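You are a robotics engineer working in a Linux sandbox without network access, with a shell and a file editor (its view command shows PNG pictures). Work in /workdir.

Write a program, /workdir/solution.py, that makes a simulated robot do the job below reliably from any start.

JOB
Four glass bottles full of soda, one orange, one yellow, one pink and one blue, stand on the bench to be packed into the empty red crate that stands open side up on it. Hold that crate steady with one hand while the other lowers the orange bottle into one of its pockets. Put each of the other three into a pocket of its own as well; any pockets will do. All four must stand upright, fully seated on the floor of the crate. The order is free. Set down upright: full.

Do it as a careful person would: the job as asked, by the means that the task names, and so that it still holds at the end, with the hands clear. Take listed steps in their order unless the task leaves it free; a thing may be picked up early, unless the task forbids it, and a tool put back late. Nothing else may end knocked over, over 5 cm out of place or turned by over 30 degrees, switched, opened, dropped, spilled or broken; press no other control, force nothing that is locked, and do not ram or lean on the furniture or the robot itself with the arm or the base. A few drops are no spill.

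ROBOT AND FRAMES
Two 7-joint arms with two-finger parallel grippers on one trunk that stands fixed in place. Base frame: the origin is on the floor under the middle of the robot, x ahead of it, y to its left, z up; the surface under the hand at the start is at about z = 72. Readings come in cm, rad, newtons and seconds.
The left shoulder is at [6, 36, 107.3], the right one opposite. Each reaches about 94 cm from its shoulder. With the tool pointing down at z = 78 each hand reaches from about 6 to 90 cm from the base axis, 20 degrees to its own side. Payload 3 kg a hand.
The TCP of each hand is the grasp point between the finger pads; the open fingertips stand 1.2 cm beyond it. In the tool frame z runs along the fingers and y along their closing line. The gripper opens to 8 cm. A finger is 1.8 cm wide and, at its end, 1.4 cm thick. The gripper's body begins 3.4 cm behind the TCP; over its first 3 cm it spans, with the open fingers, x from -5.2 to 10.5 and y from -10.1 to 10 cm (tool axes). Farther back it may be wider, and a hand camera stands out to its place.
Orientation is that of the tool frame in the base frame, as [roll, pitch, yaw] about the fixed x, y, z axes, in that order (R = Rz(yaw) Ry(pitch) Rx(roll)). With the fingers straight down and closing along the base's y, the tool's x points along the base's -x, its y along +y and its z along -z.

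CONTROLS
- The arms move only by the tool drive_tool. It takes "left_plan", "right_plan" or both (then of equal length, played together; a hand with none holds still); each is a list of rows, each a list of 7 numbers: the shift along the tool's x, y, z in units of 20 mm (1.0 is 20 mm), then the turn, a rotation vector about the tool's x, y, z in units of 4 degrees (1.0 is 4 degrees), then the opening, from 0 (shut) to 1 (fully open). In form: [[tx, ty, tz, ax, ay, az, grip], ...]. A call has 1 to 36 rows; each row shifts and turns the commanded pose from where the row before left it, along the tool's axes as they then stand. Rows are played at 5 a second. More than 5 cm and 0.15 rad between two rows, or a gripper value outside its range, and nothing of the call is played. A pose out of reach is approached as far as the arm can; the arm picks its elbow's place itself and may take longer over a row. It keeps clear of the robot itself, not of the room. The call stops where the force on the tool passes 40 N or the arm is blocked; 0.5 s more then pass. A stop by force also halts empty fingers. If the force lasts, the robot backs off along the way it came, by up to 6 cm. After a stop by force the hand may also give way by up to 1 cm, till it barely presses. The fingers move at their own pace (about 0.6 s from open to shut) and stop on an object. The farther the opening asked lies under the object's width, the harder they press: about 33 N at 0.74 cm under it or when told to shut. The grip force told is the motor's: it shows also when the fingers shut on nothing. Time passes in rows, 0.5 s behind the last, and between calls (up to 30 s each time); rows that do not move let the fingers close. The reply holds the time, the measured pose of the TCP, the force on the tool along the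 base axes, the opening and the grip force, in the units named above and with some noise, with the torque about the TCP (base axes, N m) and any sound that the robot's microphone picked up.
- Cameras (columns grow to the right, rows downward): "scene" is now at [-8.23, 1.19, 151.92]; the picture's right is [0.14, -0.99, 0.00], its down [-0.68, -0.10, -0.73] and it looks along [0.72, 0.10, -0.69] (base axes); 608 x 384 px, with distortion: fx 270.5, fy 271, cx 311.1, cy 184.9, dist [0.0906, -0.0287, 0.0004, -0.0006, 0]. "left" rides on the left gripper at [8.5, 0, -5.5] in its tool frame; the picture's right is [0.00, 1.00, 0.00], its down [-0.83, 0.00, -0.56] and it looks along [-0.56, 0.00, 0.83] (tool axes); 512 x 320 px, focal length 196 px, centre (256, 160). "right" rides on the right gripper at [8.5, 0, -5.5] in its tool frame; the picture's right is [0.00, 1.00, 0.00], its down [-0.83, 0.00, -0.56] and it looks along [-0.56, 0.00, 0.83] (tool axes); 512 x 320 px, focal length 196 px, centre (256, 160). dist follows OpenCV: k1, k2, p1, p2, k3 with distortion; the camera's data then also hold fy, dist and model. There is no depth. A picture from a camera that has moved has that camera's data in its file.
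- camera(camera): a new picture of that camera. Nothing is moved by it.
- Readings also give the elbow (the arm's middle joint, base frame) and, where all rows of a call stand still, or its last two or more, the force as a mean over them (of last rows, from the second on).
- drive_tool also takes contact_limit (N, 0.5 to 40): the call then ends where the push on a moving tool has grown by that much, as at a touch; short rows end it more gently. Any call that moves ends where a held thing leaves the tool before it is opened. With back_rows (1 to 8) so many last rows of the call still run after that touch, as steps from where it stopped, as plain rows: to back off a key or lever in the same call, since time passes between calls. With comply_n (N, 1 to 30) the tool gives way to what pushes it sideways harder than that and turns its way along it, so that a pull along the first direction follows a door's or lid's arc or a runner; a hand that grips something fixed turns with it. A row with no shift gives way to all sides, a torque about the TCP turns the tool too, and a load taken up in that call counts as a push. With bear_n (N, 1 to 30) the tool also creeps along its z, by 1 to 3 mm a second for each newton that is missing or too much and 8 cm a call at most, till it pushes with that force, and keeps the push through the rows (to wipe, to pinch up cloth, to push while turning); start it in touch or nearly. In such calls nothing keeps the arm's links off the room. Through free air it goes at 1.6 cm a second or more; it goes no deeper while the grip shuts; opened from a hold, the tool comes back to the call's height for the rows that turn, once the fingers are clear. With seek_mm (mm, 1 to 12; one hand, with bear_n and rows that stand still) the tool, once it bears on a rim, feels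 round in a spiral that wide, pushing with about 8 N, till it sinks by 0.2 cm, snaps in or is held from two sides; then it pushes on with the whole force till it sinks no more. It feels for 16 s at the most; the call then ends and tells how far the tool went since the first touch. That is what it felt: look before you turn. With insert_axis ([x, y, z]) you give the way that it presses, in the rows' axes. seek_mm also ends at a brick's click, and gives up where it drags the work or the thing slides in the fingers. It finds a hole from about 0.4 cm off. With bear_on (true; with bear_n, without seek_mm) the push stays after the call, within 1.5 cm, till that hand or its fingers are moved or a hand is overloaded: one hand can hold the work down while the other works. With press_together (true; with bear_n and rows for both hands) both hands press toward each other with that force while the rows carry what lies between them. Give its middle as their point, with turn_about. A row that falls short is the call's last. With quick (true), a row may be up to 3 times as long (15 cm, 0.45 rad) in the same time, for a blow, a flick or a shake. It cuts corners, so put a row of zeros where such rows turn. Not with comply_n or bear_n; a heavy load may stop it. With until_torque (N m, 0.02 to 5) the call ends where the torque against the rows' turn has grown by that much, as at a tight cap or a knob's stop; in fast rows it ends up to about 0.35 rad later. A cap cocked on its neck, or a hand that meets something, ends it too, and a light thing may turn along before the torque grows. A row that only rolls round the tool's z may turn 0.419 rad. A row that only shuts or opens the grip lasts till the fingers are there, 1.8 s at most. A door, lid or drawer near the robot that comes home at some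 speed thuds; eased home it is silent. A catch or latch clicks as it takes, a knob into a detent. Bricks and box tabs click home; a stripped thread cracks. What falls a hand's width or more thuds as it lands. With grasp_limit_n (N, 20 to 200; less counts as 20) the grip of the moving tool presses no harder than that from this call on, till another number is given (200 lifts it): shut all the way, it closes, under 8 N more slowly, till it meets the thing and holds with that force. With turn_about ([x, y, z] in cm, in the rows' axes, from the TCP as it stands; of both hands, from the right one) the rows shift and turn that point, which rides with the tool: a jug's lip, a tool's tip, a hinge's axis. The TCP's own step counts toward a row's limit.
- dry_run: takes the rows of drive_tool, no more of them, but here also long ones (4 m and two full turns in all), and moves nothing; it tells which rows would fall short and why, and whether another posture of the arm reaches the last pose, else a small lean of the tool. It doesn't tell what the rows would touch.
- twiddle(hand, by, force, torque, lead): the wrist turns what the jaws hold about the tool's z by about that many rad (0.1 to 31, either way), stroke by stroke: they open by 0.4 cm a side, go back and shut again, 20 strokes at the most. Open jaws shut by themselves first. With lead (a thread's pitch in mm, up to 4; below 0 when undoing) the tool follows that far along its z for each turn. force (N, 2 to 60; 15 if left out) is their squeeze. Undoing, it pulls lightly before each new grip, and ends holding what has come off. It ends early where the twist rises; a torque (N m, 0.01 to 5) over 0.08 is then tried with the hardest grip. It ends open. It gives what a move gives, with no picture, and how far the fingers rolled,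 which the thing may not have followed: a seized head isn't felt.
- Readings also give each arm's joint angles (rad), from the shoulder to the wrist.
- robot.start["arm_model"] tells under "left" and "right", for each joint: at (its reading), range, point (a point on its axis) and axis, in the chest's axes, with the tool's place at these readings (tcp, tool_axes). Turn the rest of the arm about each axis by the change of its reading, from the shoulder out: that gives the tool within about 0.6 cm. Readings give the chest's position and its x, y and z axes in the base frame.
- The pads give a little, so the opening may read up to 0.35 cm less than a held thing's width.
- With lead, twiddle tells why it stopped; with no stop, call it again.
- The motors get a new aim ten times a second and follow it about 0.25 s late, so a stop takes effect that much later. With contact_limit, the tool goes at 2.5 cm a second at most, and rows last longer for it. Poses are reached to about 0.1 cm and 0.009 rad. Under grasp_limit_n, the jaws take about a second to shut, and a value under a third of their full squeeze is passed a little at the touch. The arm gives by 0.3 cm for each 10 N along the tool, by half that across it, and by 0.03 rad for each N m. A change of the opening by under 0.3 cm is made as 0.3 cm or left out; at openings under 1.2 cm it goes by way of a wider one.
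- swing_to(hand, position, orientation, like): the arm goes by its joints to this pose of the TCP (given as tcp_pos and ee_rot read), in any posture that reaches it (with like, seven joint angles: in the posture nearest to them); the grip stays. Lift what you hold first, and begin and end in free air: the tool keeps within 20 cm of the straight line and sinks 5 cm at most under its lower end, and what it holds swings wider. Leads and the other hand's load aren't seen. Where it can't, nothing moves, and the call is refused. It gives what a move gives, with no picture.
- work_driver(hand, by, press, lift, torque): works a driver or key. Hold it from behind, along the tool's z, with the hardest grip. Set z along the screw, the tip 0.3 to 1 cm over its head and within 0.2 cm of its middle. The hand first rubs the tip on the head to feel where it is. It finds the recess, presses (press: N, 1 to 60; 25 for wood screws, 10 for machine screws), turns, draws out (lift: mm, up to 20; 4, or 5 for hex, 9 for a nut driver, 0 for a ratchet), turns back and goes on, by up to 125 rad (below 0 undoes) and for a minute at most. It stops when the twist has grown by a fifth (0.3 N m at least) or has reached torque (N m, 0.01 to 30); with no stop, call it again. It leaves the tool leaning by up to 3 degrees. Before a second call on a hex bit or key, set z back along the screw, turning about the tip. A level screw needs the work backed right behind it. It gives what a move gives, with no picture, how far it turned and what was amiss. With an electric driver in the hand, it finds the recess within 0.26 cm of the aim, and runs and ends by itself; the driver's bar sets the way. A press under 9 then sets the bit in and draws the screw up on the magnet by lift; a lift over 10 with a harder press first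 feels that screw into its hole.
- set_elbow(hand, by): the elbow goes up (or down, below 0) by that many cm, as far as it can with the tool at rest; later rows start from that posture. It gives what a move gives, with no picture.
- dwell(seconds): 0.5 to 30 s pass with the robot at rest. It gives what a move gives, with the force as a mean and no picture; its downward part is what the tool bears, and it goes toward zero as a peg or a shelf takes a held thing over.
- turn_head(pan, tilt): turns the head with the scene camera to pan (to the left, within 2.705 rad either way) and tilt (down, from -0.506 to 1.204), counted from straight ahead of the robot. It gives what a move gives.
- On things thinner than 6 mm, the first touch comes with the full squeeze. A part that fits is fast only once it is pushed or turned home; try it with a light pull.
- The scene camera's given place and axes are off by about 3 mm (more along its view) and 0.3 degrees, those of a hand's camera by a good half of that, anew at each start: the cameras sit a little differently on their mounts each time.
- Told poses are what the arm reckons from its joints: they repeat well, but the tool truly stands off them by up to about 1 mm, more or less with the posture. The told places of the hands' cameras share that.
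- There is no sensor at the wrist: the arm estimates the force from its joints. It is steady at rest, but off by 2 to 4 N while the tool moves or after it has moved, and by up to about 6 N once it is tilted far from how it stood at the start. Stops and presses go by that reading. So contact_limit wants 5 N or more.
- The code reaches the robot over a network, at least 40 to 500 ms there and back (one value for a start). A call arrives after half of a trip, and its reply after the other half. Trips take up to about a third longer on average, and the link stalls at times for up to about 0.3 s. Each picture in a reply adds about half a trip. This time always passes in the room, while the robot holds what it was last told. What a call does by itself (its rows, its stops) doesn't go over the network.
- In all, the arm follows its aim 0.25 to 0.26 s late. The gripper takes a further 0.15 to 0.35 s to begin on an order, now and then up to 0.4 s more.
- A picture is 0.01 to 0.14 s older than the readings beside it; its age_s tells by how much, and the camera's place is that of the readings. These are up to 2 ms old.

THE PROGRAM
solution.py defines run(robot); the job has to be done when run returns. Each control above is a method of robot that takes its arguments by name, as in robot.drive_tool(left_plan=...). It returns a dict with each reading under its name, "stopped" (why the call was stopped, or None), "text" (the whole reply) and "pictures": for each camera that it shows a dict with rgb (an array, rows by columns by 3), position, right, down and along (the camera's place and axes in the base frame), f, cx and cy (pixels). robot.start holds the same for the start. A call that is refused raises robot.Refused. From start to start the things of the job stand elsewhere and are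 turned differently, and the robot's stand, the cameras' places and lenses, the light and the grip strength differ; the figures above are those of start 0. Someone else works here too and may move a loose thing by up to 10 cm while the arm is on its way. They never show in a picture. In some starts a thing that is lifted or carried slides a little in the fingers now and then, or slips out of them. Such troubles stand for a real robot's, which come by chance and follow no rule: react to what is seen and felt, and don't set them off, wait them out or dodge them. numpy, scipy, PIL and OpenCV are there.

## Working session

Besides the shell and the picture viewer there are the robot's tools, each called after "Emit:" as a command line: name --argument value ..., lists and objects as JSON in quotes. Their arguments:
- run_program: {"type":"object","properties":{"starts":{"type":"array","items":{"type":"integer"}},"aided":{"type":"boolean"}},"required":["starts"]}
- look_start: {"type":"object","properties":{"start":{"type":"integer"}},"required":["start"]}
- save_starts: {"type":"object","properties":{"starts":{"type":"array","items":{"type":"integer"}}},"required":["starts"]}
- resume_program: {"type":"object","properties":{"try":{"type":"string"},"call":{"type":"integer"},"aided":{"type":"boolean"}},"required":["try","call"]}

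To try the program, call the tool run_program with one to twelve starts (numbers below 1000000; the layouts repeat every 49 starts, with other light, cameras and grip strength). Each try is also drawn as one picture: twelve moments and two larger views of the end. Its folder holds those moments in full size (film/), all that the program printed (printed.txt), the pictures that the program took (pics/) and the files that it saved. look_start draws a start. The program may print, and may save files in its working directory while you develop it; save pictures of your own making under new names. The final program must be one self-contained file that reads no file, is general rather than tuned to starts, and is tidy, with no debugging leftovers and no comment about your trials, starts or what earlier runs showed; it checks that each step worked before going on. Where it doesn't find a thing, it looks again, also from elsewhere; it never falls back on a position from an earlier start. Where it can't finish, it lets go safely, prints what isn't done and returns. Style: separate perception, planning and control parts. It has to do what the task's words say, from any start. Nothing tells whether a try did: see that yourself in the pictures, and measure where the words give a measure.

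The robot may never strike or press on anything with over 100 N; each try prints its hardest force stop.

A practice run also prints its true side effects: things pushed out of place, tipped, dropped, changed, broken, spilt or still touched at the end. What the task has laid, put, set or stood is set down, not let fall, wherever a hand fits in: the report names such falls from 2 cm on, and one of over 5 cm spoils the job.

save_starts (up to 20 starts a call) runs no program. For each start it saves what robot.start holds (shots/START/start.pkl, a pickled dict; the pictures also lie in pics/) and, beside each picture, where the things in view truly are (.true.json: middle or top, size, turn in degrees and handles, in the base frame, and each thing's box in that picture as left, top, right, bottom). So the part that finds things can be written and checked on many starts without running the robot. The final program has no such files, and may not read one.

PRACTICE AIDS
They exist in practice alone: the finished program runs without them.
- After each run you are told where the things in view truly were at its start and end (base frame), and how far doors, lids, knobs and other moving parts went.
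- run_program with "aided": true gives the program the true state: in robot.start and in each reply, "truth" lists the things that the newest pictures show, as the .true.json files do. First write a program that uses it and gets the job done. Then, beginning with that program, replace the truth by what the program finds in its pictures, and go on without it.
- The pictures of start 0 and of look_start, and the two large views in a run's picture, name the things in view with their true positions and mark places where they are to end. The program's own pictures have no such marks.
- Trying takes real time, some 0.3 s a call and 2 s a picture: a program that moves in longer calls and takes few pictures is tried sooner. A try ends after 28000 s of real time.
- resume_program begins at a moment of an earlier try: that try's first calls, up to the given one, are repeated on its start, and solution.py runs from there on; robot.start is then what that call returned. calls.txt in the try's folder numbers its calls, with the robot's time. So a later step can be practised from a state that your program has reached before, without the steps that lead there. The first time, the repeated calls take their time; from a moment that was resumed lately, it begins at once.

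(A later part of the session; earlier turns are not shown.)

```bash
cd /workdir && cat src/b_percept.py src/b2_scene.py
```

```text
# ---------------------------------------------------------------------------
# Perception
# ---------------------------------------------------------------------------

# Colour classes: hue range in degrees, width of its soft edge, least saturation.
PAINTS = {
    "red crate": (-4.0, 9.0, 2.0, 0.50),
    "orange crate": (8.5, 19.0, 2.0, 0.55),
    "orange": (22.0, 39.0, 4.0, 0.58),
    "yellow": (43.0, 75.0, 6.0, 0.32),
    "pink": (-40.0, -3.0, 4.0, 0.33),
    "blue": (200.0, 232.0, 10.0, 0.36),
    "label": (30.0, 56.0, 6.0, 0.52),
}
FARTHEST_MOVE = 13.0
# How far a held bottle's shift and slant may be off before that counts against it.
HANG_SPREAD = np.array([0.8, 0.8, 8.0, 0.5, 0.1])


def ramp(value, middle, width):
    return np.clip((value - middle) / width + 0.5, 0.0, 1.0)


class View:
    """One picture, with its camera and its colour classes."""

    def __init__(self, picture):
        self.origin = np.array(picture["position"], float)
        self.axes = np.array([picture[k] for k in ("right", "down", "along")], float)
        self.focal = np.array([picture["f"], picture.get("fy", picture["f"])], float)
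        self.centre = np.array([picture["cx"], picture["cy"]], float) - 0.5
        self.lens = np.zeros(5) if picture.get("dist") is None else np.array(picture["dist"], float)
        self.rgb = np.asarray(picture["rgb"], np.float32) / 255
        self.hsv = cv2.cvtColor(cv2.GaussianBlur(self.rgb, (0, 0), 0.6), cv2.COLOR_RGB2HSV)
        tone = cv2.GaussianBlur(np.log(self.rgb + 0.12), (0, 0), 0.8)
        du, dv = cv2.Sobel(tone, -1, 1, 0, scale=1 / 8), cv2.Sobel(tone, -1, 0, 1, scale=1 / 8)
        self.structure = np.stack([du * du, du * dv, dv * dv], axis=-1).sum(axis=2)
        self.usable = np.ones(self.rgb.shape[:2], np.float32)
        self.masks = {}

    def mask(self, paint):
        if paint not in self.masks:
            low, high, soft, saturation = PAINTS[paint]
            hue = (self.hsv[..., 0] + 60) % 360 - 60
            self.masks[paint] = (ramp(hue, low, soft) * ramp(-hue, -high, soft)
                                 * ramp(self.hsv[..., 1], saturation, 0.12) * ramp(self.hsv[..., 2], 0.12, 0.06))
        return self.masks[paint]

    def project(self, points):
        """Pixels of points; those behind or far beside the camera land outside the picture."""
        local = (points - self.origin) @ self.axes.T
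        depth = np.maximum(local[..., 2], 1e-3)
        x, y = np.clip(local[..., 0] / depth, -2, 2), np.clip(local[..., 1] / depth, -2, 2)
        k1, k2, p1, p2, k3 = self.lens
        r2 = np.minimum(x * x + y * y, 2.5)
        gain = 1 + r2 * (k1 + r2 * (k2 + r2 * k3))
        bent = np.stack([x * gain + 2 * p1 * x * y + p2 * (r2 + 2 * x * x),
                         y * gain + 2 * p2 * x * y + p1 * (r2 + 2 * y * y)], axis=-1)
        return bent * self.focal + self.centre

    @staticmethod
    def sample(image, pixels):
        """Bilinear samples of an image at a 2-D array of pixels; zero outside it."""
        return cv2.remap(image, np.asarray(pixels, np.float32), None, cv2.INTER_LINEAR)

    def block(self, points):
        """Leave out the part of the picture that a convex body covers."""
        hull = cv2.convexHull(np.round(self.project(points.reshape(-1, 3))).astype(np.int32))
        cv2.fillConvexPoly(self.usable, hull, 0.0)

    def block_balls(self, centres, radii):
        """Leave out the parts of the picture that balls in front of the camera cover."""
        angle = np.linspace(0, 2 * np.pi, 12, endpoint=False)[:, None]
        for centre, radius in zip(centres, radii):
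            if (centre - self.origin) @ self.axes[2] > radius:
                ray = unit(centre - self.origin)
                side = unit(np.cross(ray, self.axes[1]))
                self.block(centre + radius * (np.cos(angle) * side + np.sin(angle) * np.cross(ray, side)))


def crate_hides(crate, origin, points, beyond=False, windows=True):
    """Whether the crate cuts the sight lines from origin to points (or, with beyond, through them)."""
    start = crate.local(origin)
    ray = crate.local(points) - start
    ray = np.where(np.abs(ray) < 1e-6, 1e-6, ray)
    end = np.inf if beyond else 1.0
    hidden = np.zeros(ray.shape[:-1], bool)
    for normal, along in ((0, 1), (1, 0)):
        for face in np.outer([-1, 1], [CRATE_HALF[normal], CRATE_HALF[normal] - WALL]).ravel():
            t = (face - start[normal]) / ray[..., normal]
            s, z = start[along] + t * ray[..., along], start[2] + t * ray[..., 2]
            window = (windows & np.any([(s > a) & (s < b) for a, b in WINDOW_SPANS[normal]], axis=0)
                      & np.any([(z > a) & (z < b) for a, b in WINDOW_HEIGHTS[normal]], axis=0))
            hidden |= (t > 0) & (t < end) & (np.abs(s) < CRATE_HALF[along]) & (z > 0) & (z < CRATE_HEIGHT) & ~window
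    t = (DIVIDER_TOP - start[2]) / ray[..., 2]
    over_pockets = np.all(np.abs(start[:2] + t[..., None] * ray[..., :2]) < CRATE_HALF, axis=-1)
    return hidden | ((t > 0) & (t < end) & over_pockets)


def crate_edges(windows):
    """Points on a crate's straight edges in its own frame, with the edges' directions."""
    points, directions = [], []

    def edge(normal, face, first, last, trim):
        order = [0, 1, 2] if normal == 0 else [1, 0, 2]
        a, b = np.array([face, *first])[order], np.array([face, *last])[order]
        length = np.linalg.norm(b - a)
        for distance in np.linspace(trim, length - trim, max(2, int(length / 1.3))):
            points.append(a + (b - a) * distance / length)
            directions.append((b - a) / length)

    for normal, along in ((0, 1), (1, 0)):
        half = CRATE_HALF[along]
        for sign in (-1, 1):
            outer = sign * CRATE_HALF[normal]
            for z in (0.0, CRATE_HEIGHT):
                edge(normal, outer, (-half, z), (half, z), 1.5)
            corner = (half if normal == 0 else -half) * sign
            edge(normal, outer, (corner, 0.0), (corner, CRATE_HEIGHT), 1.5)
            for face in (outer, outer - sign * WALL) if windows else ():
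                for a, b in WINDOW_SPANS[normal]:
                    for low, high in WINDOW_HEIGHTS[normal]:
                        for z in (low, high):
                            edge(normal, face, (a, z), (b, z), 2.2)
                        for s in (a, b):
                            edge(normal, face, (s, low), (s, high), 2.2)
    return np.array(points), np.array(directions)


def find_steps(view, mask, pixels, normals, reach):
    """Along each outward normal, how far off the mask ends (px) and how clearly."""
    spacing, span = 0.5, 5
    offsets = np.arange(-reach - span * spacing, reach + (span + 0.5) * spacing, spacing)
    line = pixels[:, None] + offsets[:, None] * normals[:, None]
    value, usable = view.sample(mask, line), view.sample(view.usable, line)
    kernel = np.r_[np.ones(span), 0.0, -np.ones(span)][None] / span
    step = cv2.filter2D(value, -1, kernel) * (cv2.erode(usable, np.ones((1, 2 * span + 1))) > 0.99)
    best = span + np.argmax((step * (1 - 0.3 * np.abs(offsets) / reach))[:, span:-span], axis=1)
    rows = np.arange(len(pixels))
    # The edge lies where the colour itself changes fastest, close to the mask's end.
    change = np.linalg.norm(np.gradient(view.sample(view.rgb, line), axis=1), axis=2)
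    near = best[:, None] + np.arange(-3, 4)
    weight = change[rows[:, None], near] ** 3 + 1e-12
    return (weight * offsets[near]).sum(axis=1) / weight.sum(axis=1), ramp(step[rows, best], 0.5, 0.3)


Fit = namedtuple("Fit", "values spread support")


def fit_outline(values, prior, views, outline, paint, reaches):
    """Adjust pose values until a model's outline lies on the colour edges in the views.

    outline(values, view) gives a function from values to the outline's points, and their
    outward normals in the picture.  prior is how far each value is expected to be off.
    """
    values = np.array(values, float)
    first, stiffness = values.copy(), np.diag(1 / np.square(prior))
    for reach in reaches:
        slopes, offsets, weights = [np.zeros((0, len(values)))], [np.zeros(0)], [np.zeros(0)]
        for view in views:
            place, normals = outline(values, view)
            pixels = view.project(place(values))
            seen = view.sample(view.usable, pixels[None])[0] > 0.99 if len(pixels) else np.zeros(0, bool)
            if seen.any():
                moved = [view.project(place(values + nudge)) - pixels for nudge in 1e-3 * np.eye(len(values))]
                slopes.append(1e3 * np.einsum("knd,nd->nk", moved, normals)[seen])
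                offset, weight = find_steps(view, view.mask(paint), pixels[seen], normals[seen], reach)
                offsets.append(offset)
                weights.append(weight)
        slope, offset, weight = map(np.concatenate, (slopes, offsets, weights))
        change = np.zeros(len(values))
        for scale in np.geomspace(reach, max(0.7, reach / 5), 5):
            trust = weight / (1 + ((offset - slope @ change) / scale) ** 2) ** 2
            normal_matrix = (slope.T * trust) @ slope / 4 + stiffness
            change = np.linalg.solve(normal_matrix, slope.T @ (trust * offset) / 4 + stiffness @ (first - values))
        values += change
    support = np.sum(weight * (np.abs(offset - slope @ change) < 1.5)) / max(len(weight), 12)
    return Fit(values, np.sqrt(np.diag(np.linalg.inv(normal_matrix))), float(support))


OPEN_CRATE_EDGES = crate_edges(windows=True)
PLAIN_CRATE_EDGES = crate_edges(windows=False)


def fit_crate(crate, views, paint="red crate", windows=True, reaches=(10, 6, 3, 2)):
    """The crate's pose refined against the views, and the fit."""
    points, directions = OPEN_CRATE_EDGES if windows else PLAIN_CRATE_EDGES

    def outline(values, view):
        guess = Crate(*values)
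        at = guess.world(points)
        across = unit(np.cross(directions @ guess.axes, at - view.origin))
        ahead, behind = (crate_hides(guess, view.origin, at + s * across, beyond=True) for s in (0.1, -0.1))
        outward = across * np.where(behind, 1.0, -1.0)[:, None]
        free = (ahead != behind) & ~crate_hides(guess, view.origin, at + 0.8 * outward, beyond=True)
        pixels = view.project(at[free])
        tangent = unit(view.project(at[free] + 0.1 * directions[free] @ guess.axes) - pixels)
        normals = view.project(at[free] + 0.1 * outward[free]) - pixels
        normals = unit(normals - tangent * np.sum(normals * tangent, axis=1, keepdims=True))
        return (lambda v: Crate(*v).world(points[free])), normals

    fit = fit_outline([crate.x, crate.y, crate.yaw], [5.0, 5.0, 0.3], views, outline, paint, reaches)
    return Crate(*fit.values), fit


def rectangle_band(yaw, inset, size=29):
    """A kernel, 1 cm a cell, that averages along the crate's outline moved inward by inset."""
    cell = np.arange(-size, size + 1.0)
    local = Crate(0.0, 0.0, yaw).axes[:2, :2] @ np.stack(np.meshgrid(cell, cell, indexing="ij")).reshape(2, -1)
    depth = np.min(CRATE_HALF[:, None] - np.abs(local), axis=0).reshape(len(cell), -1)
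    band = np.maximum(1 - np.abs(depth - inset), 0.0)
    return (band / band.sum()).astype(np.float32)


def search_crates(views, paint, count):
    """Rough poses of the crates of one colour, best first, from their top and bottom outlines."""
    xs, ys = np.arange(0.0, 140.0), np.arange(-125.0, 125.0)
    evidence = np.zeros((len(xs), len(ys)), np.float32)
    for z in (BENCH + 0.5, RIM - 0.5):
        plane = np.stack(np.meshgrid(xs, ys, [z], indexing="ij"), axis=-1)[:, :, 0]
        total, seen = 0.0, 0.5
        for view in views:
            pixels = view.project(plane)
            usable = view.sample(view.usable, pixels)
            total, seen = total + usable * (view.sample(view.mask(paint), pixels) - 0.4), seen + usable
        evidence += total / seen
    yaws = np.radians(np.arange(-90.0, 90.0, 3.0))
    scores = np.array([cv2.filter2D(evidence, -1, rectangle_band(yaw, 1.0) - 0.8 * rectangle_band(yaw, -2.0),
                                    borderType=cv2.BORDER_CONSTANT) for yaw in yaws])
    found = []
    for _ in range(count):
        k, i, j = np.unravel_index(np.argmax(scores), scores.shape)
        found.append((Crate(xs[i], ys[j], yaws[k]), float(scores[k, i, j])))
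        scores[:, np.hypot(*np.meshgrid(xs - xs[i], ys - ys[j], indexing="ij")) < 2 * CRATE_HALF[1]] = -np.inf
    return found


def bottle_outline(bottle_from, profile, hidden):
    """An outline function for fit_outline: the rim of the picture of a bottle's section."""
    def outline(values, view):
        def rings(v):
            return bottle_from(v).rings(profile, 48).reshape(-1, 3)

        pixels = view.project(rings(values))
        corners = cv2.convexHull(pixels.astype(np.float32), returnPoints=False).ravel()
        first, second = corners, np.roll(corners, -1)
        pieces = np.clip(np.linalg.norm(pixels[second] - pixels[first], axis=1) // 2, 1, 16).astype(int)
        share = np.concatenate([(np.arange(n) + 0.5) / n for n in pieces])[:, None]
        first, second = np.repeat(first, pieces), np.repeat(second, pieces)

        def points(v):
            at = rings(v)
            return at[first] * (1 - share) + at[second] * share

        normals = unit(pixels[second] - pixels[first])[:, ::-1] * [1, -1]
        normals *= np.sign(np.sum(normals * (pixels[first] - pixels.mean(axis=0)), axis=1, keepdims=True))
        free = ~hidden(view, points(values))
        return (lambda v: points(v)[free]), normals[free]
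    return outline


def hidden_by_crates(crate, neighbours):
    """A test of which points the crates hide from a view."""
    def hidden(view, points):
        return np.any([crate_hides(each, view.origin, points, windows=each is crate)
                       for each in [crate, *neighbours]], axis=0)
    return hidden


def soda_evidence(feet, axes, colour, views, hidden):
    """For many guessed bottles: how well the views show a soda column of that colour there."""
    column = feet[:, None] + np.linspace(7.5, 13.5, 4)[:, None] * axes[:, None]
    total, seen = 0.0, 0.5
    for view in views:
        ray = unit(column - view.origin)
        across = unit(np.cross(axes[:, None], ray))
        along = np.cross(ray, across)
        inside = np.concatenate([column + s * across for s in (-1.3, 0.0, 1.3)], axis=1)
        outside = np.concatenate([column - 4.2 * across, column + 4.2 * across,
                                  column[:, -1:] + 0.7 * axes[:, None] + 3.6 * along[:, -1:]], axis=1)
        pixels = view.project(inside)
        visible = view.sample(view.usable, pixels) * ~hidden(view, inside)
        around = view.sample(view.mask(colour), view.project(outside)).mean(axis=1, keepdims=True)
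        total = total + np.mean(visible * (view.sample(view.mask(colour), pixels) - around), axis=1)
        seen = seen + visible.mean(axis=1)
    return total / seen


def search_bottle(colour, views, crates, hidden, near=None, count=3):
    """The likeliest places of a bottle that stands on the bench, each with its evidence."""
    cells = np.stack(np.meshgrid(np.arange(22.0, 104.0), np.arange(-75.0, 75.0), [BENCH], indexing="ij"),
                     axis=-1)[:, :, 0]
    coloured = np.any([view.sample(view.mask(colour), view.project(cells + 11 * UP)) > 0.5 for view in views], axis=0)
    free = np.all([np.any(np.abs(crate.local(cells)[..., :2]) > CRATE_HALF + 1.5, axis=-1) for crate in crates], axis=0)
    if near:
        free &= np.linalg.norm(cells - near.foot, axis=-1) < FARTHEST_MOVE
    feet, found = cells[coloured & free], []
    if len(feet):
        evidence = soda_evidence(feet, np.tile(UP, (len(feet), 1)), colour, views, hidden)
        while len(found) < count and evidence.max() > 0.15:
            best = int(np.argmax(evidence))
            found.append((Bottle(feet[best]), float(evidence[best])))
            evidence[np.linalg.norm(feet - feet[best], axis=1) < 6] = 0.0
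    return found


def fit_standing_bottle(bottle, colour, views, hidden, reaches=(8, 4, 2)):
    """A standing bottle's place refined against the views, and the fit."""
    def bottle_from(values):
        return Bottle(np.array([*values, bottle.foot[2]]))

    fit = fit_outline(bottle.foot[:2], [2.0, 2.0], views, bottle_outline(bottle_from, SODA_PROFILE, hidden),
                      colour, reaches)
    return bottle_from(fit.values), fit


def circle_pixels(view, centres, axes, radius, arc):
    """Pixels along circles, each as far as the angle arc to either side of its point nearest the camera."""
    side = unit(np.cross(axes, view.origin - centres))[:, None]
    angle = np.linspace(-arc, arc, int(9 * arc) + 1)[:, None]
    return view.project(centres[:, None] + radius * (np.cos(angle) * np.cross(side, axes[:, None]) + np.sin(angle) * side))


def edge_evidence(view, curves):
    """For many curves of pixels: how clearly the picture has an edge along each, from -1 to 1."""
    u, v = np.moveaxis(unit(np.gradient(curves, axis=1)), -1, 0)
    uu, uv, vv = np.moveaxis(view.sample(view.structure, curves), -1, 0)
    along = np.maximum(uu * u * u + 2 * uv * u * v + vv * v * v, 0)
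    return np.tanh((np.sqrt(np.maximum(uu + vv - along, 0)) - np.sqrt(along)) / 0.12).mean(axis=1)


def mark_evidence(view, feet, axes, colour):
    """For many guessed bottles: how well a close view shows their soda's surface, stopper ring and label."""
    soda = view.sample(view.mask(colour), circle_pixels(view, feet + SODA_PROFILE[-1][0] * axes, axes, 1.7, np.pi))
    return 0.5 * soda.mean(axis=1) + sum(weight * edge_evidence(view, circle_pixels(view, feet + z * axes, axes, r, arc))
                                         for z, r, arc, weight in BOTTLE_MARKS)


def best_on_grid(score, limits, steps):
    """The values with the best score within limits, by a grid that is refined twice, and that score."""
    best, limits, steps = np.zeros(len(steps)), np.array(limits, float), np.array(steps, float)
    for _ in range(3):
        grid = np.meshgrid(*[np.arange(low, high + 1e-6, step) for (low, high), step in zip(limits, steps)])
        trials = best + np.stack(grid, axis=-1).reshape(-1, len(steps))
        scores = np.concatenate([score(trials[first:first + 4000]) for first in range(0, len(trials), 4000)])
        best, limits, steps = trials[np.argmax(scores)], np.outer(steps, [-1, 1]), steps / 2
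    return best, float(scores.max())


def measure_standing_bottle(bottle, colour, view, reach):
    """A standing bottle's place from a close view, and the evidence for it."""
    def score(shifts):
        return mark_evidence(view, bottle.foot + shifts @ np.eye(2, 3), np.tile(UP, (len(shifts), 1)), colour)

    shift, evidence = best_on_grid(score, [(-reach, reach)] * 2, [0.1, 0.1])
    return Bottle(bottle.foot + shift @ np.eye(2, 3)), evidence


def measure_held_bottle(position, heading, colour, view):
    """How a bottle hangs in the jaws at a position, from that hand's view, and the evidence for it."""
    frame = np.array([level(heading), level(heading + np.pi / 2), UP])

    def bottles(values):
        axes = unit(UP + values[:, 3:] @ frame[:2])
        return position + values[:, :3] @ frame - NECK * axes, axes

    def score(values):
        return mark_evidence(view, *bottles(values), colour) - np.square(values / HANG_SPREAD).sum(axis=1)

    values, evidence = best_on_grid(score, [(-0.3, 0.3), (-0.1, 0.1), (-2.1, 0.6), (-0.24, 0.24), (0.0, 0.0)],
                                    [0.15, 0.1, 0.15, 0.012, 0.012])
    (foot,), (axis,) = bottles(values[None])
    return Bottle(foot, axis), evidence


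def crate_shift(before, after):
    """How far the crate's corners lie from where they were."""
    corners = np.array([[1, 1, 0], [1, -1, 0], [-1, 1, 0], [-1, -1, 0]]) * np.r_[CRATE_HALF, 0]
    return float(np.linalg.norm(after.world(corners) - before.world(corners), axis=1).max())


def find_crates(views):
    """The red crate to pack (or None) and the other crates on the bench."""
    red, others = [], []
    for paint, found in (("red crate", red), ("orange crate", others)):
        for rough, score in search_crates(views, paint, 3):
            crate, fit = fit_crate(rough, views, paint, windows=paint == "red crate")
            if score * fit.support > 0.14:
                found.append(crate)
    between_arms = [crate for crate in red if abs(crate.y) < 36]
    target = min(between_arms, key=lambda crate: np.hypot(crate.x, crate.y), default=None)
    return target, [crate for crate in red if crate is not target] + others


def find_bottle(colour, views, scene, near=None):
    """The bottle of a colour on the bench, or None."""
    hidden = hidden_by_crates(scene.crate, scene.neighbours)
    best, best_score = None, 0.2
    for rough, evidence in search_bottle(colour, views, [scene.crate, *scene.neighbours], hidden, near):
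        bottle, fit = fit_standing_bottle(rough, colour, views, hidden, (4, 2))
        if evidence * fit.support > best_score:
            best, best_score = bottle, evidence * fit.support
    return best


def with_crate(scene, crate):
    """The scene with the crate, and the bottles in it, at a new pose."""
    crate.yaw += np.pi * np.round((scene.crate.yaw - crate.yaw) / np.pi)
    seated = {colour: Bottle(crate.seat(pocket)) for colour, pocket in scene.packed.items()}
    return Scene(crate, scene.neighbours, {**scene.bottles, **seated}, scene.packed)


def read_scene(views, known):
    """The scene as the views show it; of what is known, only the packed bottles are kept."""
    crate, neighbours = find_crates(views)
    if crate is None:
        return None
    scene = with_crate(Scene(known.crate, neighbours, {}, known.packed), crate) if known else Scene(crate, neighbours)
    for colour in COLOURS:
        bottle = None if colour in scene.packed else find_bottle(colour, views, scene)
        if bottle:
            scene.bottles[colour] = bottle
    return scene


def track_scene(views, scene):
    """The scene brought up to date with new views, and the names of the things that have moved."""
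    crate, fit = fit_crate(scene.crate, views)
    if fit.support < 0.55:
        crate = find_crates(views)[0] or scene.crate
    tracked = with_crate(scene, crate)
    moved = ["crate"] if crate_shift(scene.crate, crate) > 1.2 else []
    for colour, before in scene.bottles.items():
        bottle = None if colour in scene.packed else find_bottle(colour, views, tracked, near=before)
        if bottle:
            old, new = soda_evidence(np.array([before.foot, bottle.foot]), np.array([before.axis, bottle.axis]),
                                     colour, views, hidden_by_crates(crate, scene.neighbours))
            if old < 0.6 * new and np.linalg.norm(bottle.foot - before.foot) > 1.5:
                tracked.bottles[colour] = bottle
                moved.append(f"{colour} bottle")
    return tracked, moved
```

```bash
cd /workdir && cat dev/build.sh dev/dbg.py dev/sum.py dev/lg.py dev/pics.py dev/show.sh dev/slides.py; ls; ls dev; ls tries 2>/dev/null | tail -20
```

```text
#!/bin/bash
cd /workdir
cat src/a_head.py src/b_percept.py src/b2_scene.py src/c_plan.py src/d_control.py > dev/final.py
if [ "$1" = final ]; then cp dev/final.py solution.py; else cat dev/final.py dev/dbg.py > solution.py; fi
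python3 -c "import ast;ast.parse(open('solution.py').read())"; wc -l solution.py


# ---- development wrapper ----
import pickle as _pk, time as _tm, traceback as _tb, builtins as _bi
np.set_printoptions(precision=2,suppress=True,linewidth=220)
_NAMES={'spare crate':'crate','full orange soda':'orange','full lemon soda':'yellow','full rose soda':'pink','full blueberry soda':'blue'}
_OUT=[]
def _say(*a): _OUT.append(' '.join(map(str,a)))
def print(*a): _say('**',*a); _bi.print(*a)
class _Proxy:
    def __init__(s,r):
        s._r=r; s.start=r.start; s.Refused=r.Refused; s.log=[]; s.truth={}; s.n=0; s.last=r.start; s.where=''; s.fresh=set()
        s._t(r.start)
        for c,p in r.start.get('pictures',{}).items(): s._pic(c,p)
    def _t(s,o):
        s.fresh=set()
        for t in o.get('truth',[]) or []:
            if t['name'] in _NAMES:
                c=_NAMES[t['name']]; old=s.truth.get(c); s.truth[c]=t; s.fresh.add(c)
                if old and (np.linalg.norm(np.subtract(old['centre'],t['centre']))>0.25 or old.get('tilt')!=t.get('tilt') or (c=='crate' and old['yaw']!=t['yaw'])):
                    r=o if 'left_tcp_pos' in o else s.last; rel=''
                    for h in HANDS:
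                        d=Rotation.from_euler('xyz',r[h+'_ee_rot']).as_matrix().T@np.subtract(t['centre'],r[h+'_tcp_pos'])
                        if np.linalg.norm(d)<16 and r[h+'_grip_width']<4.4 and c!='crate': rel=f'in {h} {d}'
                    _say(f"      T {c} {t['centre']} tilt {t.get('tilt')} yaw {t['yaw']}",rel or f"MOVED from {old['centre']}")
    def _pic(s,c,p):
        p=dict(p); p['png']=cv2.imencode('.png',p.pop('rgb'))[1]
        s.log.append(dict(n=s.n,cam=c,pic=p,truth=dict(s.truth),fresh=set(s.fresh),where=s.where,state={k:v for k,v in s.last.items() if k not in('pictures','truth','text')}))
    def __getattr__(s,name):
        def f(**k):
            o=getattr(s._r,name)(**k); s.n+=1
            st=[x.name for x in _tb.extract_stack()[:-1] if not x.name.startswith(('_','<')) and x.name not in('f','g','run','play','pack_all','view')]
            s.where='/'.join(st[-4:])
            if name not in('dry_run','camera'):
                s.last=o; h='left' if 'left_plan' in k or k.get('hand')=='left' else 'right'
                extra={a:b for a,b in o.items() if 'sound' in a or 'heard' in a or a in('microphone',)}
                _say(f"  #{s.n} t{o['t']} {s.where} {h[0]} n{len(k.get(h+'_plan',[]))} {o[h+'_tcp_pos']} F{o[h+'_contact_force']} w{o[h+'_grip_width']} q7 {o[h+'_joint angles'][6]}",(o['stopped'] or '')[:110],extra or '')
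            s._t(o)
            if name=='camera': s._pic(k['camera'],o['pictures'][k['camera']])
            return o
        return f
_P=None
def _wrap(name,show):
    if name not in globals(): return
    fn=globals()[name]
    def g(*a,**k):
        t=_tm.process_time(); o=fn(*a,**k); m=show(a,o)
        if m: _say(f'   >{_P.n} {name} {m} [{_tm.process_time()-t:.1f}s]')
        return o
    globals()[name]=g
def _berr(c,b):
    t=_P.truth.get(c)
    return '' if not t else f" err {b.at(11.4)-t['centre']} ttilt {t['tilt']}"+('' if c in _P.fresh else ' (stale)')
def _cerr(c):
    t=_P.truth.get('crate')
    return '' if not t else f" err {np.array([c.x,c.y])-t['centre'][:2]} {(np.degrees(c.yaw)-t['yaw']+90)%180-90:.1f}"
def _caller(): return _tb.extract_stack()[-4].name
_wrap('fit_crate',lambda a,o: _caller()!='find_crates' and f"{o[0].x:.2f} {o[0].y:.2f} {np.degrees(o[0].yaw):.1f} sup {o[1].support:.2f} sp {o[1].spread[:2]}"+_cerr(o[0]))
_wrap('measure_standing_bottle',lambda a,o: f"{a[1]} {o[0].foot} ev {o[1]:.2f}"+_berr(a[1],o[0]))
_wrap('find_bottle',lambda a,o: f"{a[0]} {o and o.foot} {o and o.axis}"+(_berr(a[0],o) if o else ''))
_wrap('measure_held_bottle',lambda a,o: f"{a[2]} d {o[0].at(NECK)-a[0]} tilt {np.degrees(o[0].tilt):.1f} ev {o[1]:.2f}"+_berr(a[2],o[0]))
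_wrap('find_crates',lambda a,o: str([c and (round(float(c.x),1),round(float(c.y),1),round(float(np.degrees(c.yaw)),1)) for c in [o[0],*o[1]]]))
_wrap('plan_packing',lambda a,o: ' '.join(f"|{t.colour} {t.hand} c{t.cost:.1f} {t.pocket} h{np.degrees(t.grasp[3]):.0f}>{np.degrees(t.seat[3]):.0f} l{np.degrees(t.grasp[4]):.0f}" for t in o) or 'none')
_run=run
def run(robot):
    global _P
    _P=_Proxy(robot)
    try: _run(_P)
    except Exception:
        _say(_tb.format_exc()); raise
    finally:
        _pk.dump(_P.log,open('log.pkl','wb')); open('dbg.txt','w').write('\n'.join(_OUT)+'\n')
import re,sys,glob,numpy as np
for d in sorted(glob.glob(f'/workdir/runs/{sys.argv[1]}*'),key=lambda s:int(s.split('start')[-1])):
    try: L=open(d+'/dbg.txt').read().split('\n')
    except Exception: print(d,'no log'); continue
    print('==',d.split('/')[-1],end=' ')
    ws=[float(re.search(r' w([\d.]+)',l)[1]) for l in L if re.match(r'\s+#',l) and ('carry' in l or 'lower_onto' in l)]
    ev=[float(re.search(r'ev (-?[\d.]+)',l)[1]) for l in L if 'measure_held' in l]
    sup=[float(re.search(r'sup ([\d.]+)',l)[1]) for l in L if 'fit_crate' in l]
    print('minw',min(ws,default=0),'min held ev',min(ev,default=0),'min crate sup',min(sup,default=0),'catches',sum('stopped' in l and 'lower_onto' in l and float(re.search(r', ([\d.]+)\] F',l)[1])>96 for l in L))
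    for i,l in enumerate(L):
        m=re.search(r'T (\w+) \[(.*?)\].*MOVED from \[(.*?)\]',l)
        if m:
            a,b=(np.array(eval(x)) for x in m.groups()[1:])
            if np.linalg.norm(a-b)>0.8 and not (abs(a[2]-84.2)<0.15 and b[2]>84.3): print(i,l.strip()[:150])
        elif 'Setback' in l or 'Traceback' in l or ('stopped' in l and 'lower_onto' not in l) or 'sound' in l or 'heard' in l or "n't" in l: print(i,l.strip()[:200])
import pickle,cv2,numpy as np,sys,glob
sys.path.insert(0,'/workdir/dev')
def loadlog(run):
    f=glob.glob(f'/workdir/runs/{run}/log.pkl' if 'start' in run else f'/workdir/runs/{run}*/log.pkl')[0]
    L=pickle.load(open(f,'rb'))
    for e in L:
        p=e['pic']; p['rgb']=cv2.imdecode(p['png'],1)
    return L
if __name__=='__main__':
    for e in loadlog(sys.argv[1]):
        h=e['cam']
        print(e['n'],h,e['where'],e['state'].get(h+'_tcp_pos'))
import sys; sys.path.insert(0,'/workdir/dev')
from lg import *; from u import *
tiles=[]; C={}
for a in sys.argv[2:]:
    run,n=a.split(':')
    if run not in C: C={run:{e['n']:e for e in loadlog(run)}}
    e=C[run][int(n)]; im=e['pic']['rgb'][:,:,::-1].copy()
    if sys.argv[1]=='crop': im=cv2.resize(im[20:300,176:336],None,fx=1.6,fy=1.6,interpolation=cv2.INTER_CUBIC)
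    cv2.putText(im,a[4:],(4,14),0,0.5,(255,255,255),1); tiles.append(im)
k=6 if sys.argv[1]=='crop' else 3
cv2.imwrite('/workdir/v/a.png',vcat([hcat(tiles[i:i+k]) for i in range(0,len(tiles),k)]))
#!/bin/bash
# show.sh run from,to
grep -n "" /workdir/runs/$1/dbg.txt | sed -n $2p | grep -v "find_bottle" | sed 's/pack\///; s/  */ /g; s/stopped in row \([0-9]*\) ([a-z]* hand): \(.\{0,36\}\).*/STOP\1 \2/; s/\[[0-9.]*s\]//; s/q7 [-0-9.]*//; s/measure_//; s/_bottle//' | cut -c1-${3:-150}
import re,sys,glob,numpy as np
for pat in sys.argv[1:]:
  for d in sorted(glob.glob(f'/workdir/runs/{pat}*'),key=lambda s:int(s.split('start')[-1])):
    try: L=open(d+'/dbg.txt').read().split('\n')
    except Exception: continue
    G=[]; cur=None
    for l in L:
        if 'grasp/set_gap' in l: cur=[re.search(r' w([\d.]+)',l)[1]+':']; G.append(cur); w=None
        elif cur is not None and re.match(r'\s+#',l) and ('carry' in l or 'lower_onto' in l):
            w=re.search(r' w([\d.]+)',l)[1]
            if 'left the tool' in l: cur.append('OUT'); cur=None
        elif cur is not None and 'measure_held' in l:
            dz=float(re.search(r' d \[(.*?)\]',l)[1].split()[2])
            if len(cur)<6: cur.append(f'{-dz:.1f}'.replace('-0.0','0.0'))
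            if len(cur)==2: cur[0]+=w
        elif cur is not None and 'let_go' in l: cur.append('>'+str(w)); cur=None
    if G: print(d.split('start')[-1].rjust(3),' | '.join(' '.join(g) for g in G))
dev
pics
runs
shots
solution.py
src
src_v1
start0
v
base.py
build.sh
catch.py
close.py
crates.pkl
dbg.py
e1.py
e2.py
final.py
lg.py
ls.py
m1.py
m2.py
m3.py
m4.py
mont.py
pics.py
sheet.py
show.sh
slides.py
sum.py
t1.py
t10.py
t11.py
t12.py
t13.py
t14.py
t15.py
t2.py
t3.py
t4.py
t5.py
t6.py
t7.py
t8.py
t9.py
u.py
```

```bash
cd /workdir && python3 dev/slides.py 007 008 009; python3 dev/sum.py 009 | cut -c1-170
```

```text
  2 3.63:3.63 -0.1 0.0 0.0 -0.1 -0.1 >3.61 | 3.53:3.51 0.1 0.3 0.5 0.1 0.8 >3.4 | 3.61:3.61 0.0 -0.1 -0.1 -0.3 -0.1 >3.59 | 3.55:3.55 0.2 0.0 0.5 0.0 0.6 >3.44
  3 3.6:3.6 0.0 -0.1 -0.2 0.0 -0.3 >3.6 | 3.53:3.53 0.2 0.1 0.5 0.3 -0.3 >3.53 | 3.56:3.56 0.1 0.1 0.1 0.1 -0.5 >3.56 | 3.6:3.6 0.3 -0.2 -0.2 -0.3 0.2 >3.6
  4 3.61:3.61 -0.1 0.0 -0.1 -0.1 -0.1 >3.61 | 3.61:3.61 -0.1 -0.2 0.2 0.1 0.2 >3.52 | 3.55:3.49 0.1 0.3 0.2 0.3 0.1 >3.44 | 3.54:3.54 0.0 0.0 0.0 0.1 0.0 >3.52
  5 3.59:3.59 0.7 0.0 0.0 -0.2 0.2 >3.39 | 3.59:3.59 0.1 0.0 0.6 0.5 0.8 >3.43 | 3.55:3.55 -0.2 -0.2 -0.2 -0.1 -0.1 >3.55 | 3.59:3.59 -0.2 -0.1 0.0 -0.1 -0.1 >3.59
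  1 3.72:3.72 -0.1 0.5 0.5 0.7 >3.48 | 3.57:3.54 0.2 0.2 0.2 0.2 0.2 >3.54 | 3.54:3.36 0.7 0.8 0.7 0.7 >3.36 | 3.66:3.54 -0.1 -0.1 -0.1 0.0 >3.54
  6 3.62:3.62 -0.1 -0.1 -0.1 0.1 >3.49 | 3.66:3.66 -0.5 0.2 0.1 0.1 >3.57 | 3.59:3.37 0.9 1.0 1.0 1.1 >3.37 | 3.67:3.67 0.2 0.4 0.0 0.6 >3.52
  7 3.7:3.66 0.1 0.1 0.1 0.1 >3.66 | 3.63:3.44 0.3 0.4 0.6 0.5 0.5 >3.4 | 3.66:3.63 0.0 0.0 -0.2 0.0 >3.59 | 3.63:3.48 0.2 0.1 0.2 0.2 >3.48
  8 3.64:3.6 0.1 0.1 0.1 0.0 >3.54 | 3.67:3.67 0.0 -0.1 0.0 0.0 0.0 >3.6 | 3.62:3.49 0.2 0.2 0.1 -0.3 >3.49 | 3.54:3.52 0.1 0.2 0.2 0.3 >3.52
  9 3.67:3.67 0.0 0.1 0.0 -0.3 >3.67 | 3.67:3.67 0.0 0.0 0.0 -0.1 >3.67 | 3.56:3.51 0.0 0.0 0.1 0.0 >3.51 | 3.62:3.62 0.1 0.1 0.0 0.1 >3.59
 10 3.56:3.53 0.1 0.5 0.6 0.8 >3.35 | 3.64:3.6 0.0 0.0 -0.1 -0.1 >3.6 | 3.67:3.67 0.3 1.0 0.8 0.6 >3.38 | 3.67:3.67 0.2 0.5 0.5 0.5 >3.49
 11 3.64:3.47 0.3 0.4 0.4 0.4 >3.47 | 3.64:3.64 -0.1 -0.3 0.1 0.2 >3.57 | 3.6:3.6 0.0 -0.1 0.0 0.1 >3.57 | 3.57:3.5 0.1 0.1 0.1 -0.3 >3.5
 12 3.67:3.67 0.0 0.0 -0.1 0.0 >3.67 | 3.6:3.6 -0.1 0.0 -0.1 -0.1 >3.6 | 3.6:3.57 0.3 1.1 1.1 1.2 >3.37 | 3.67:3.6 0.4 0.6 0.5 0.6 0.4 >3.6
 13 3.62:3.62 0.0 -0.1 -0.1 -0.1 >3.62 | 3.65:3.65 -0.1 0.0 0.0 0.0 >3.65 | 3.55:3.36 0.9 0.8 0.9 0.9 1.0 >3.35 | 3.62:3.62 0.1 0.2 0.2 0.2 >3.62
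 14 3.6:3.48 0.1 0.7 0.7 0.8 >3.35 | 3.61:3.37 0.6 0.7 0.9 0.9 >3.35 | 3.67:3.61 0.0 0.5 0.7 0.6 1.2 >3.35 | 3.71: OUT
 15 3.71:3.5 2.3 2.3 1.6 1.8 1.7 >3.33 | 3.64:3.6 0.1 0.3 0.7 1.1 >3.37 | 3.54: OUT | 3.71:3.71 0.3 0.1 0.3 0.5 0.6 >3.57 | 3.71: OUT | 3.54:3.5 0.1 0.2 -0.2 0.1 >3.54 | 3.54:3.54 0.2 0.8
 16 3.53:3.53 0.1 0.0 0.0 0.0 >3.53 | 3.57:3.46 0.3 0.3 0.3 0.3 >3.46 | 3.69:3.65 0.3 0.3 -0.1 0.3 >3.65 | 3.65:3.65 0.1 0.1 0.1 0.1 >3.65
 17 3.64:3.64 0.2 0.2 0.2 0.3 >3.64 | 3.58:3.47 0.2 0.3 0.3 0.3 >3.47 | 3.67:3.67 0.2 0.3 0.3 0.3 >3.67 | 3.64:3.64 0.1 0.2 0.2 0.2 >3.64
 18 3.69:3.67 0.0 0.0 0.0 -0.1 >3.67 | 3.69:3.69 0.0 0.0 0.0 0.0 >3.69 | 3.63:3.61 0.0 0.0 0.0 0.1 >3.61 | 3.65:3.65 0.0 0.0 0.0 0.1 >3.65
 19 3.55:3.33 2.0 2.1 2.0 2.1 2.2 OUT | 3.54:3.47 0.2 0.9 1.0 0.8 >3.35 | 3.6:3.49 0.3 0.3 0.9 0.9 >3.35 | 3.6:3.45 0.4 0.5 1.0 0.9 1.4 >3.35
 20 3.58:3.51 0.1 0.0 0.0 0.2 >3.51 | 3.65:3.65 0.0 0.0 0.0 -0.1 >3.64 | 3.58:3.53 0.2 0.2 -0.2 0.3 >3.53 | 3.67:3.67 0.1 0.1 0.1 0.0 >3.67
 21 3.61:3.58 0.0 0.0 0.0 0.0 >3.58 | 3.63:3.61 0.0 0.0 0.0 0.0 >3.6 | 3.65:3.63 0.0 0.2 0.2 0.1 >3.63 | 3.58:3.5 0.3 0.3 0.2 0.3 >3.5
 22 3.67:3.67 0.1 0.1 0.0 0.1 >3.67 | 3.67:3.67 0.1 0.2 0.1 0.1 >3.67 | 3.53:3.53 -0.4 -0.4 -0.4 -0.3 >3.53 | 3.67:3.67 -0.2 -0.2 -0.2 -0.2 >3.67
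 23 3.64:3.64 0.3 -0.1 0.2 0.3 >3.64 | 3.69:3.69 0.3 0.4 0.4 0.3 >3.69 | 3.62:3.62 0.0 0.0 -0.3 0.1 >3.6 | 3.66:3.66 0.1 0.0 0.1 0.1 >3.66
 24 3.53:3.5 0.1 -0.2 0.1 0.1 0.1 >3.5 | 3.53: OUT | 3.5:3.5 0.0 0.0 0.3 0.2 >3.43 | 3.5:3.36 0.8 0.9 0.8 0.9 >3.36 | 3.67:3.53 0.7 0.8 0.8 0.9 >3.53
== 009_start13 minw 3.35 min held ev 1.07 min crate sup 0.76 catches 2
== 009_start14 minw 1.13 min held ev 1.75 min crate sup 0.65 catches 1
152 #141 t277.2 pack/carry/rise/follow r n20 [56.37, -41.79, 127.93] F[-0.4, 1.1, -0.7] w1.13 q7 0.401 stopped in row 18 (right hand): the held thing left the tool; the c
153 ** Setback: the right hand didn't get through: stopped in row 18 (right hand): the held thing left the tool; the commanded pose is now the measured one.
== 009_start15 minw 0.0 min held ev 0.83 min crate sup 0.65 catches 30
143 ** Setback: the orange bottle doesn't go into its pocket.
144 #135 t240.8 clear_hands/put_back/rise/follow l n17 [38.33, 12.56, 130.38] F[-2.1, 2.6, -0.2] w0.0 q7 -0.258 stopped in row 17 (left hand): the held thing left the too
145 ** Setback: the left hand didn't get through: stopped in row 17 (left hand): the held thing left the tool; the commanded pose is now the measured one.
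203 #187 t346.5 pack/carry/follow r n14 [46.59, 11.45, 122.69] F[-0.8, 0.0, -5.5] w3.4 q7 0.038 stopped in row 10 (right hand): the force on the tool passed its limit at 
204 ** Setback: the right hand didn't get through: stopped in row 10 (right hand): the force on the tool passed its limit at 53 N (the readings are from after the stop); 
260 #238 t448.8 pack/carry/rise/follow r n20 [43.37, -35.48, 101.77] F[-0.8, -0.2, -1.1] w0.0 q7 -0.583 stopped in row 6 (right hand): the held thing left the tool; the c
261 ** Setback: the right hand didn't get through: stopped in row 6 (right hand): the held thing left the tool; the commanded pose is now the measured one.
380 ** Setback: the blue bottle doesn't go into its pocket.
437 #401 t749.7 pack/carry/rise/follow r n20 [48.34, -49.72, 101.63] F[-0.6, 0.5, -1.3] w0.0 q7 -0.782 stopped in row 6 (right hand): the held thing left the tool; the co
438 ** Setback: the right hand didn't get through: stopped in row 6 (right hand): the held thing left the tool; the commanded pose is now the measured one.
493 #450 t846.1 pack/carry/follow r n14 [46.35, 11.5, 121.51] F[-1.9, 0.8, -4.0] w3.64 q7 -0.007 stopped in row 10 (right hand): the force on the tool passed its limit at
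494 ** Setback: the right hand didn't get through: stopped in row 10 (right hand): the force on the tool passed its limit at 49 N (the readings are from after the stop); 
558 #509 t961.4 pack/carry/follow r n13 [46.63, 11.47, 122.52] F[0.3, -0.3, -6.8] w3.4 q7 -0.019 stopped in row 9 (right hand): the force on the tool passed its limit at 
559 ** Setback: the right hand didn't get through: stopped in row 9 (right hand): the force on the tool passed its limit at 48 N (the readings are from after the stop); t
560 #510 t965.9 go_to_lookout/follow r n21 [42.28, -40.75, 132.97] F[-0.3, -0.2, 0.4] w0.0 q7 0.119 stopped in row 19 (right hand): the held thing left the tool; the comm
561 Traceback (most recent call last):
575 raise Setback(f"the {hand} hand didn't get through: {stopped}")
576 <run_path>.Setback: the right hand didn't get through: stopped in row 19 (right hand): the held thing left the tool; the commanded pose is now the measured one
== 009_start16 minw 3.46 min held ev 1.32 min crate sup 0.51 catches 0
== 009_start17 minw 3.47 min held ev 1.47 min crate sup 0.65 catches 0
75 ** Setback: the yellow bottle isn't between the jaws.
== 009_start18 minw 3.61 min held ev 1.27 min crate sup 0.77 catches 0
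== 009_start19 minw 0.0 min held ev 1.13 min crate sup 0.76 catches 5
65 ** Setback: the orange bottle left the jaws.
== 009_start20 minw 3.51 min held ev 0.95 min crate sup 0.64 catches 0
== 009_start21 minw 3.5 min held ev 1.33 min crate sup 0.73 catches 0
== 009_start22 minw 3.53 min held ev 1.51 min crate sup 0.55 catches 0
105 ** Setback: there is no room for the hand at the pink bottle.
125 ** Setback: there is no room for the hand at the pink bottle.
173 ** Setback: there is no room for the hand at the pink bottle.
189 ** Setback: there is no room for the hand at the pink bottle.
206 ** Setback: there is no room for the hand at the pink bottle.
224 ** Setback: there is no room for the hand at the pink bottle.
243 ** Setback: there is no room for the hand at the pink bottle.
== 009_start23 minw 3.6 min held ev 0.94 min crate sup 0.71 catches 0
== 009_start24 minw 0.0 min held ev 1.19 min crate sup 0.69 catches 2
85 #78 t163.4 pack/carry/rise/follow l n21 [78.93, 28.77, 100.79] F[-0.7, -0.2, 1.6] w0.0 q7 -1.475 stopped in row 5 (left hand): the held thing left the tool; the comman
86 ** Setback: the left hand didn't get through: stopped in row 5 (left hand): the held thing left the tool; the commanded pose is now the measured one.
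```

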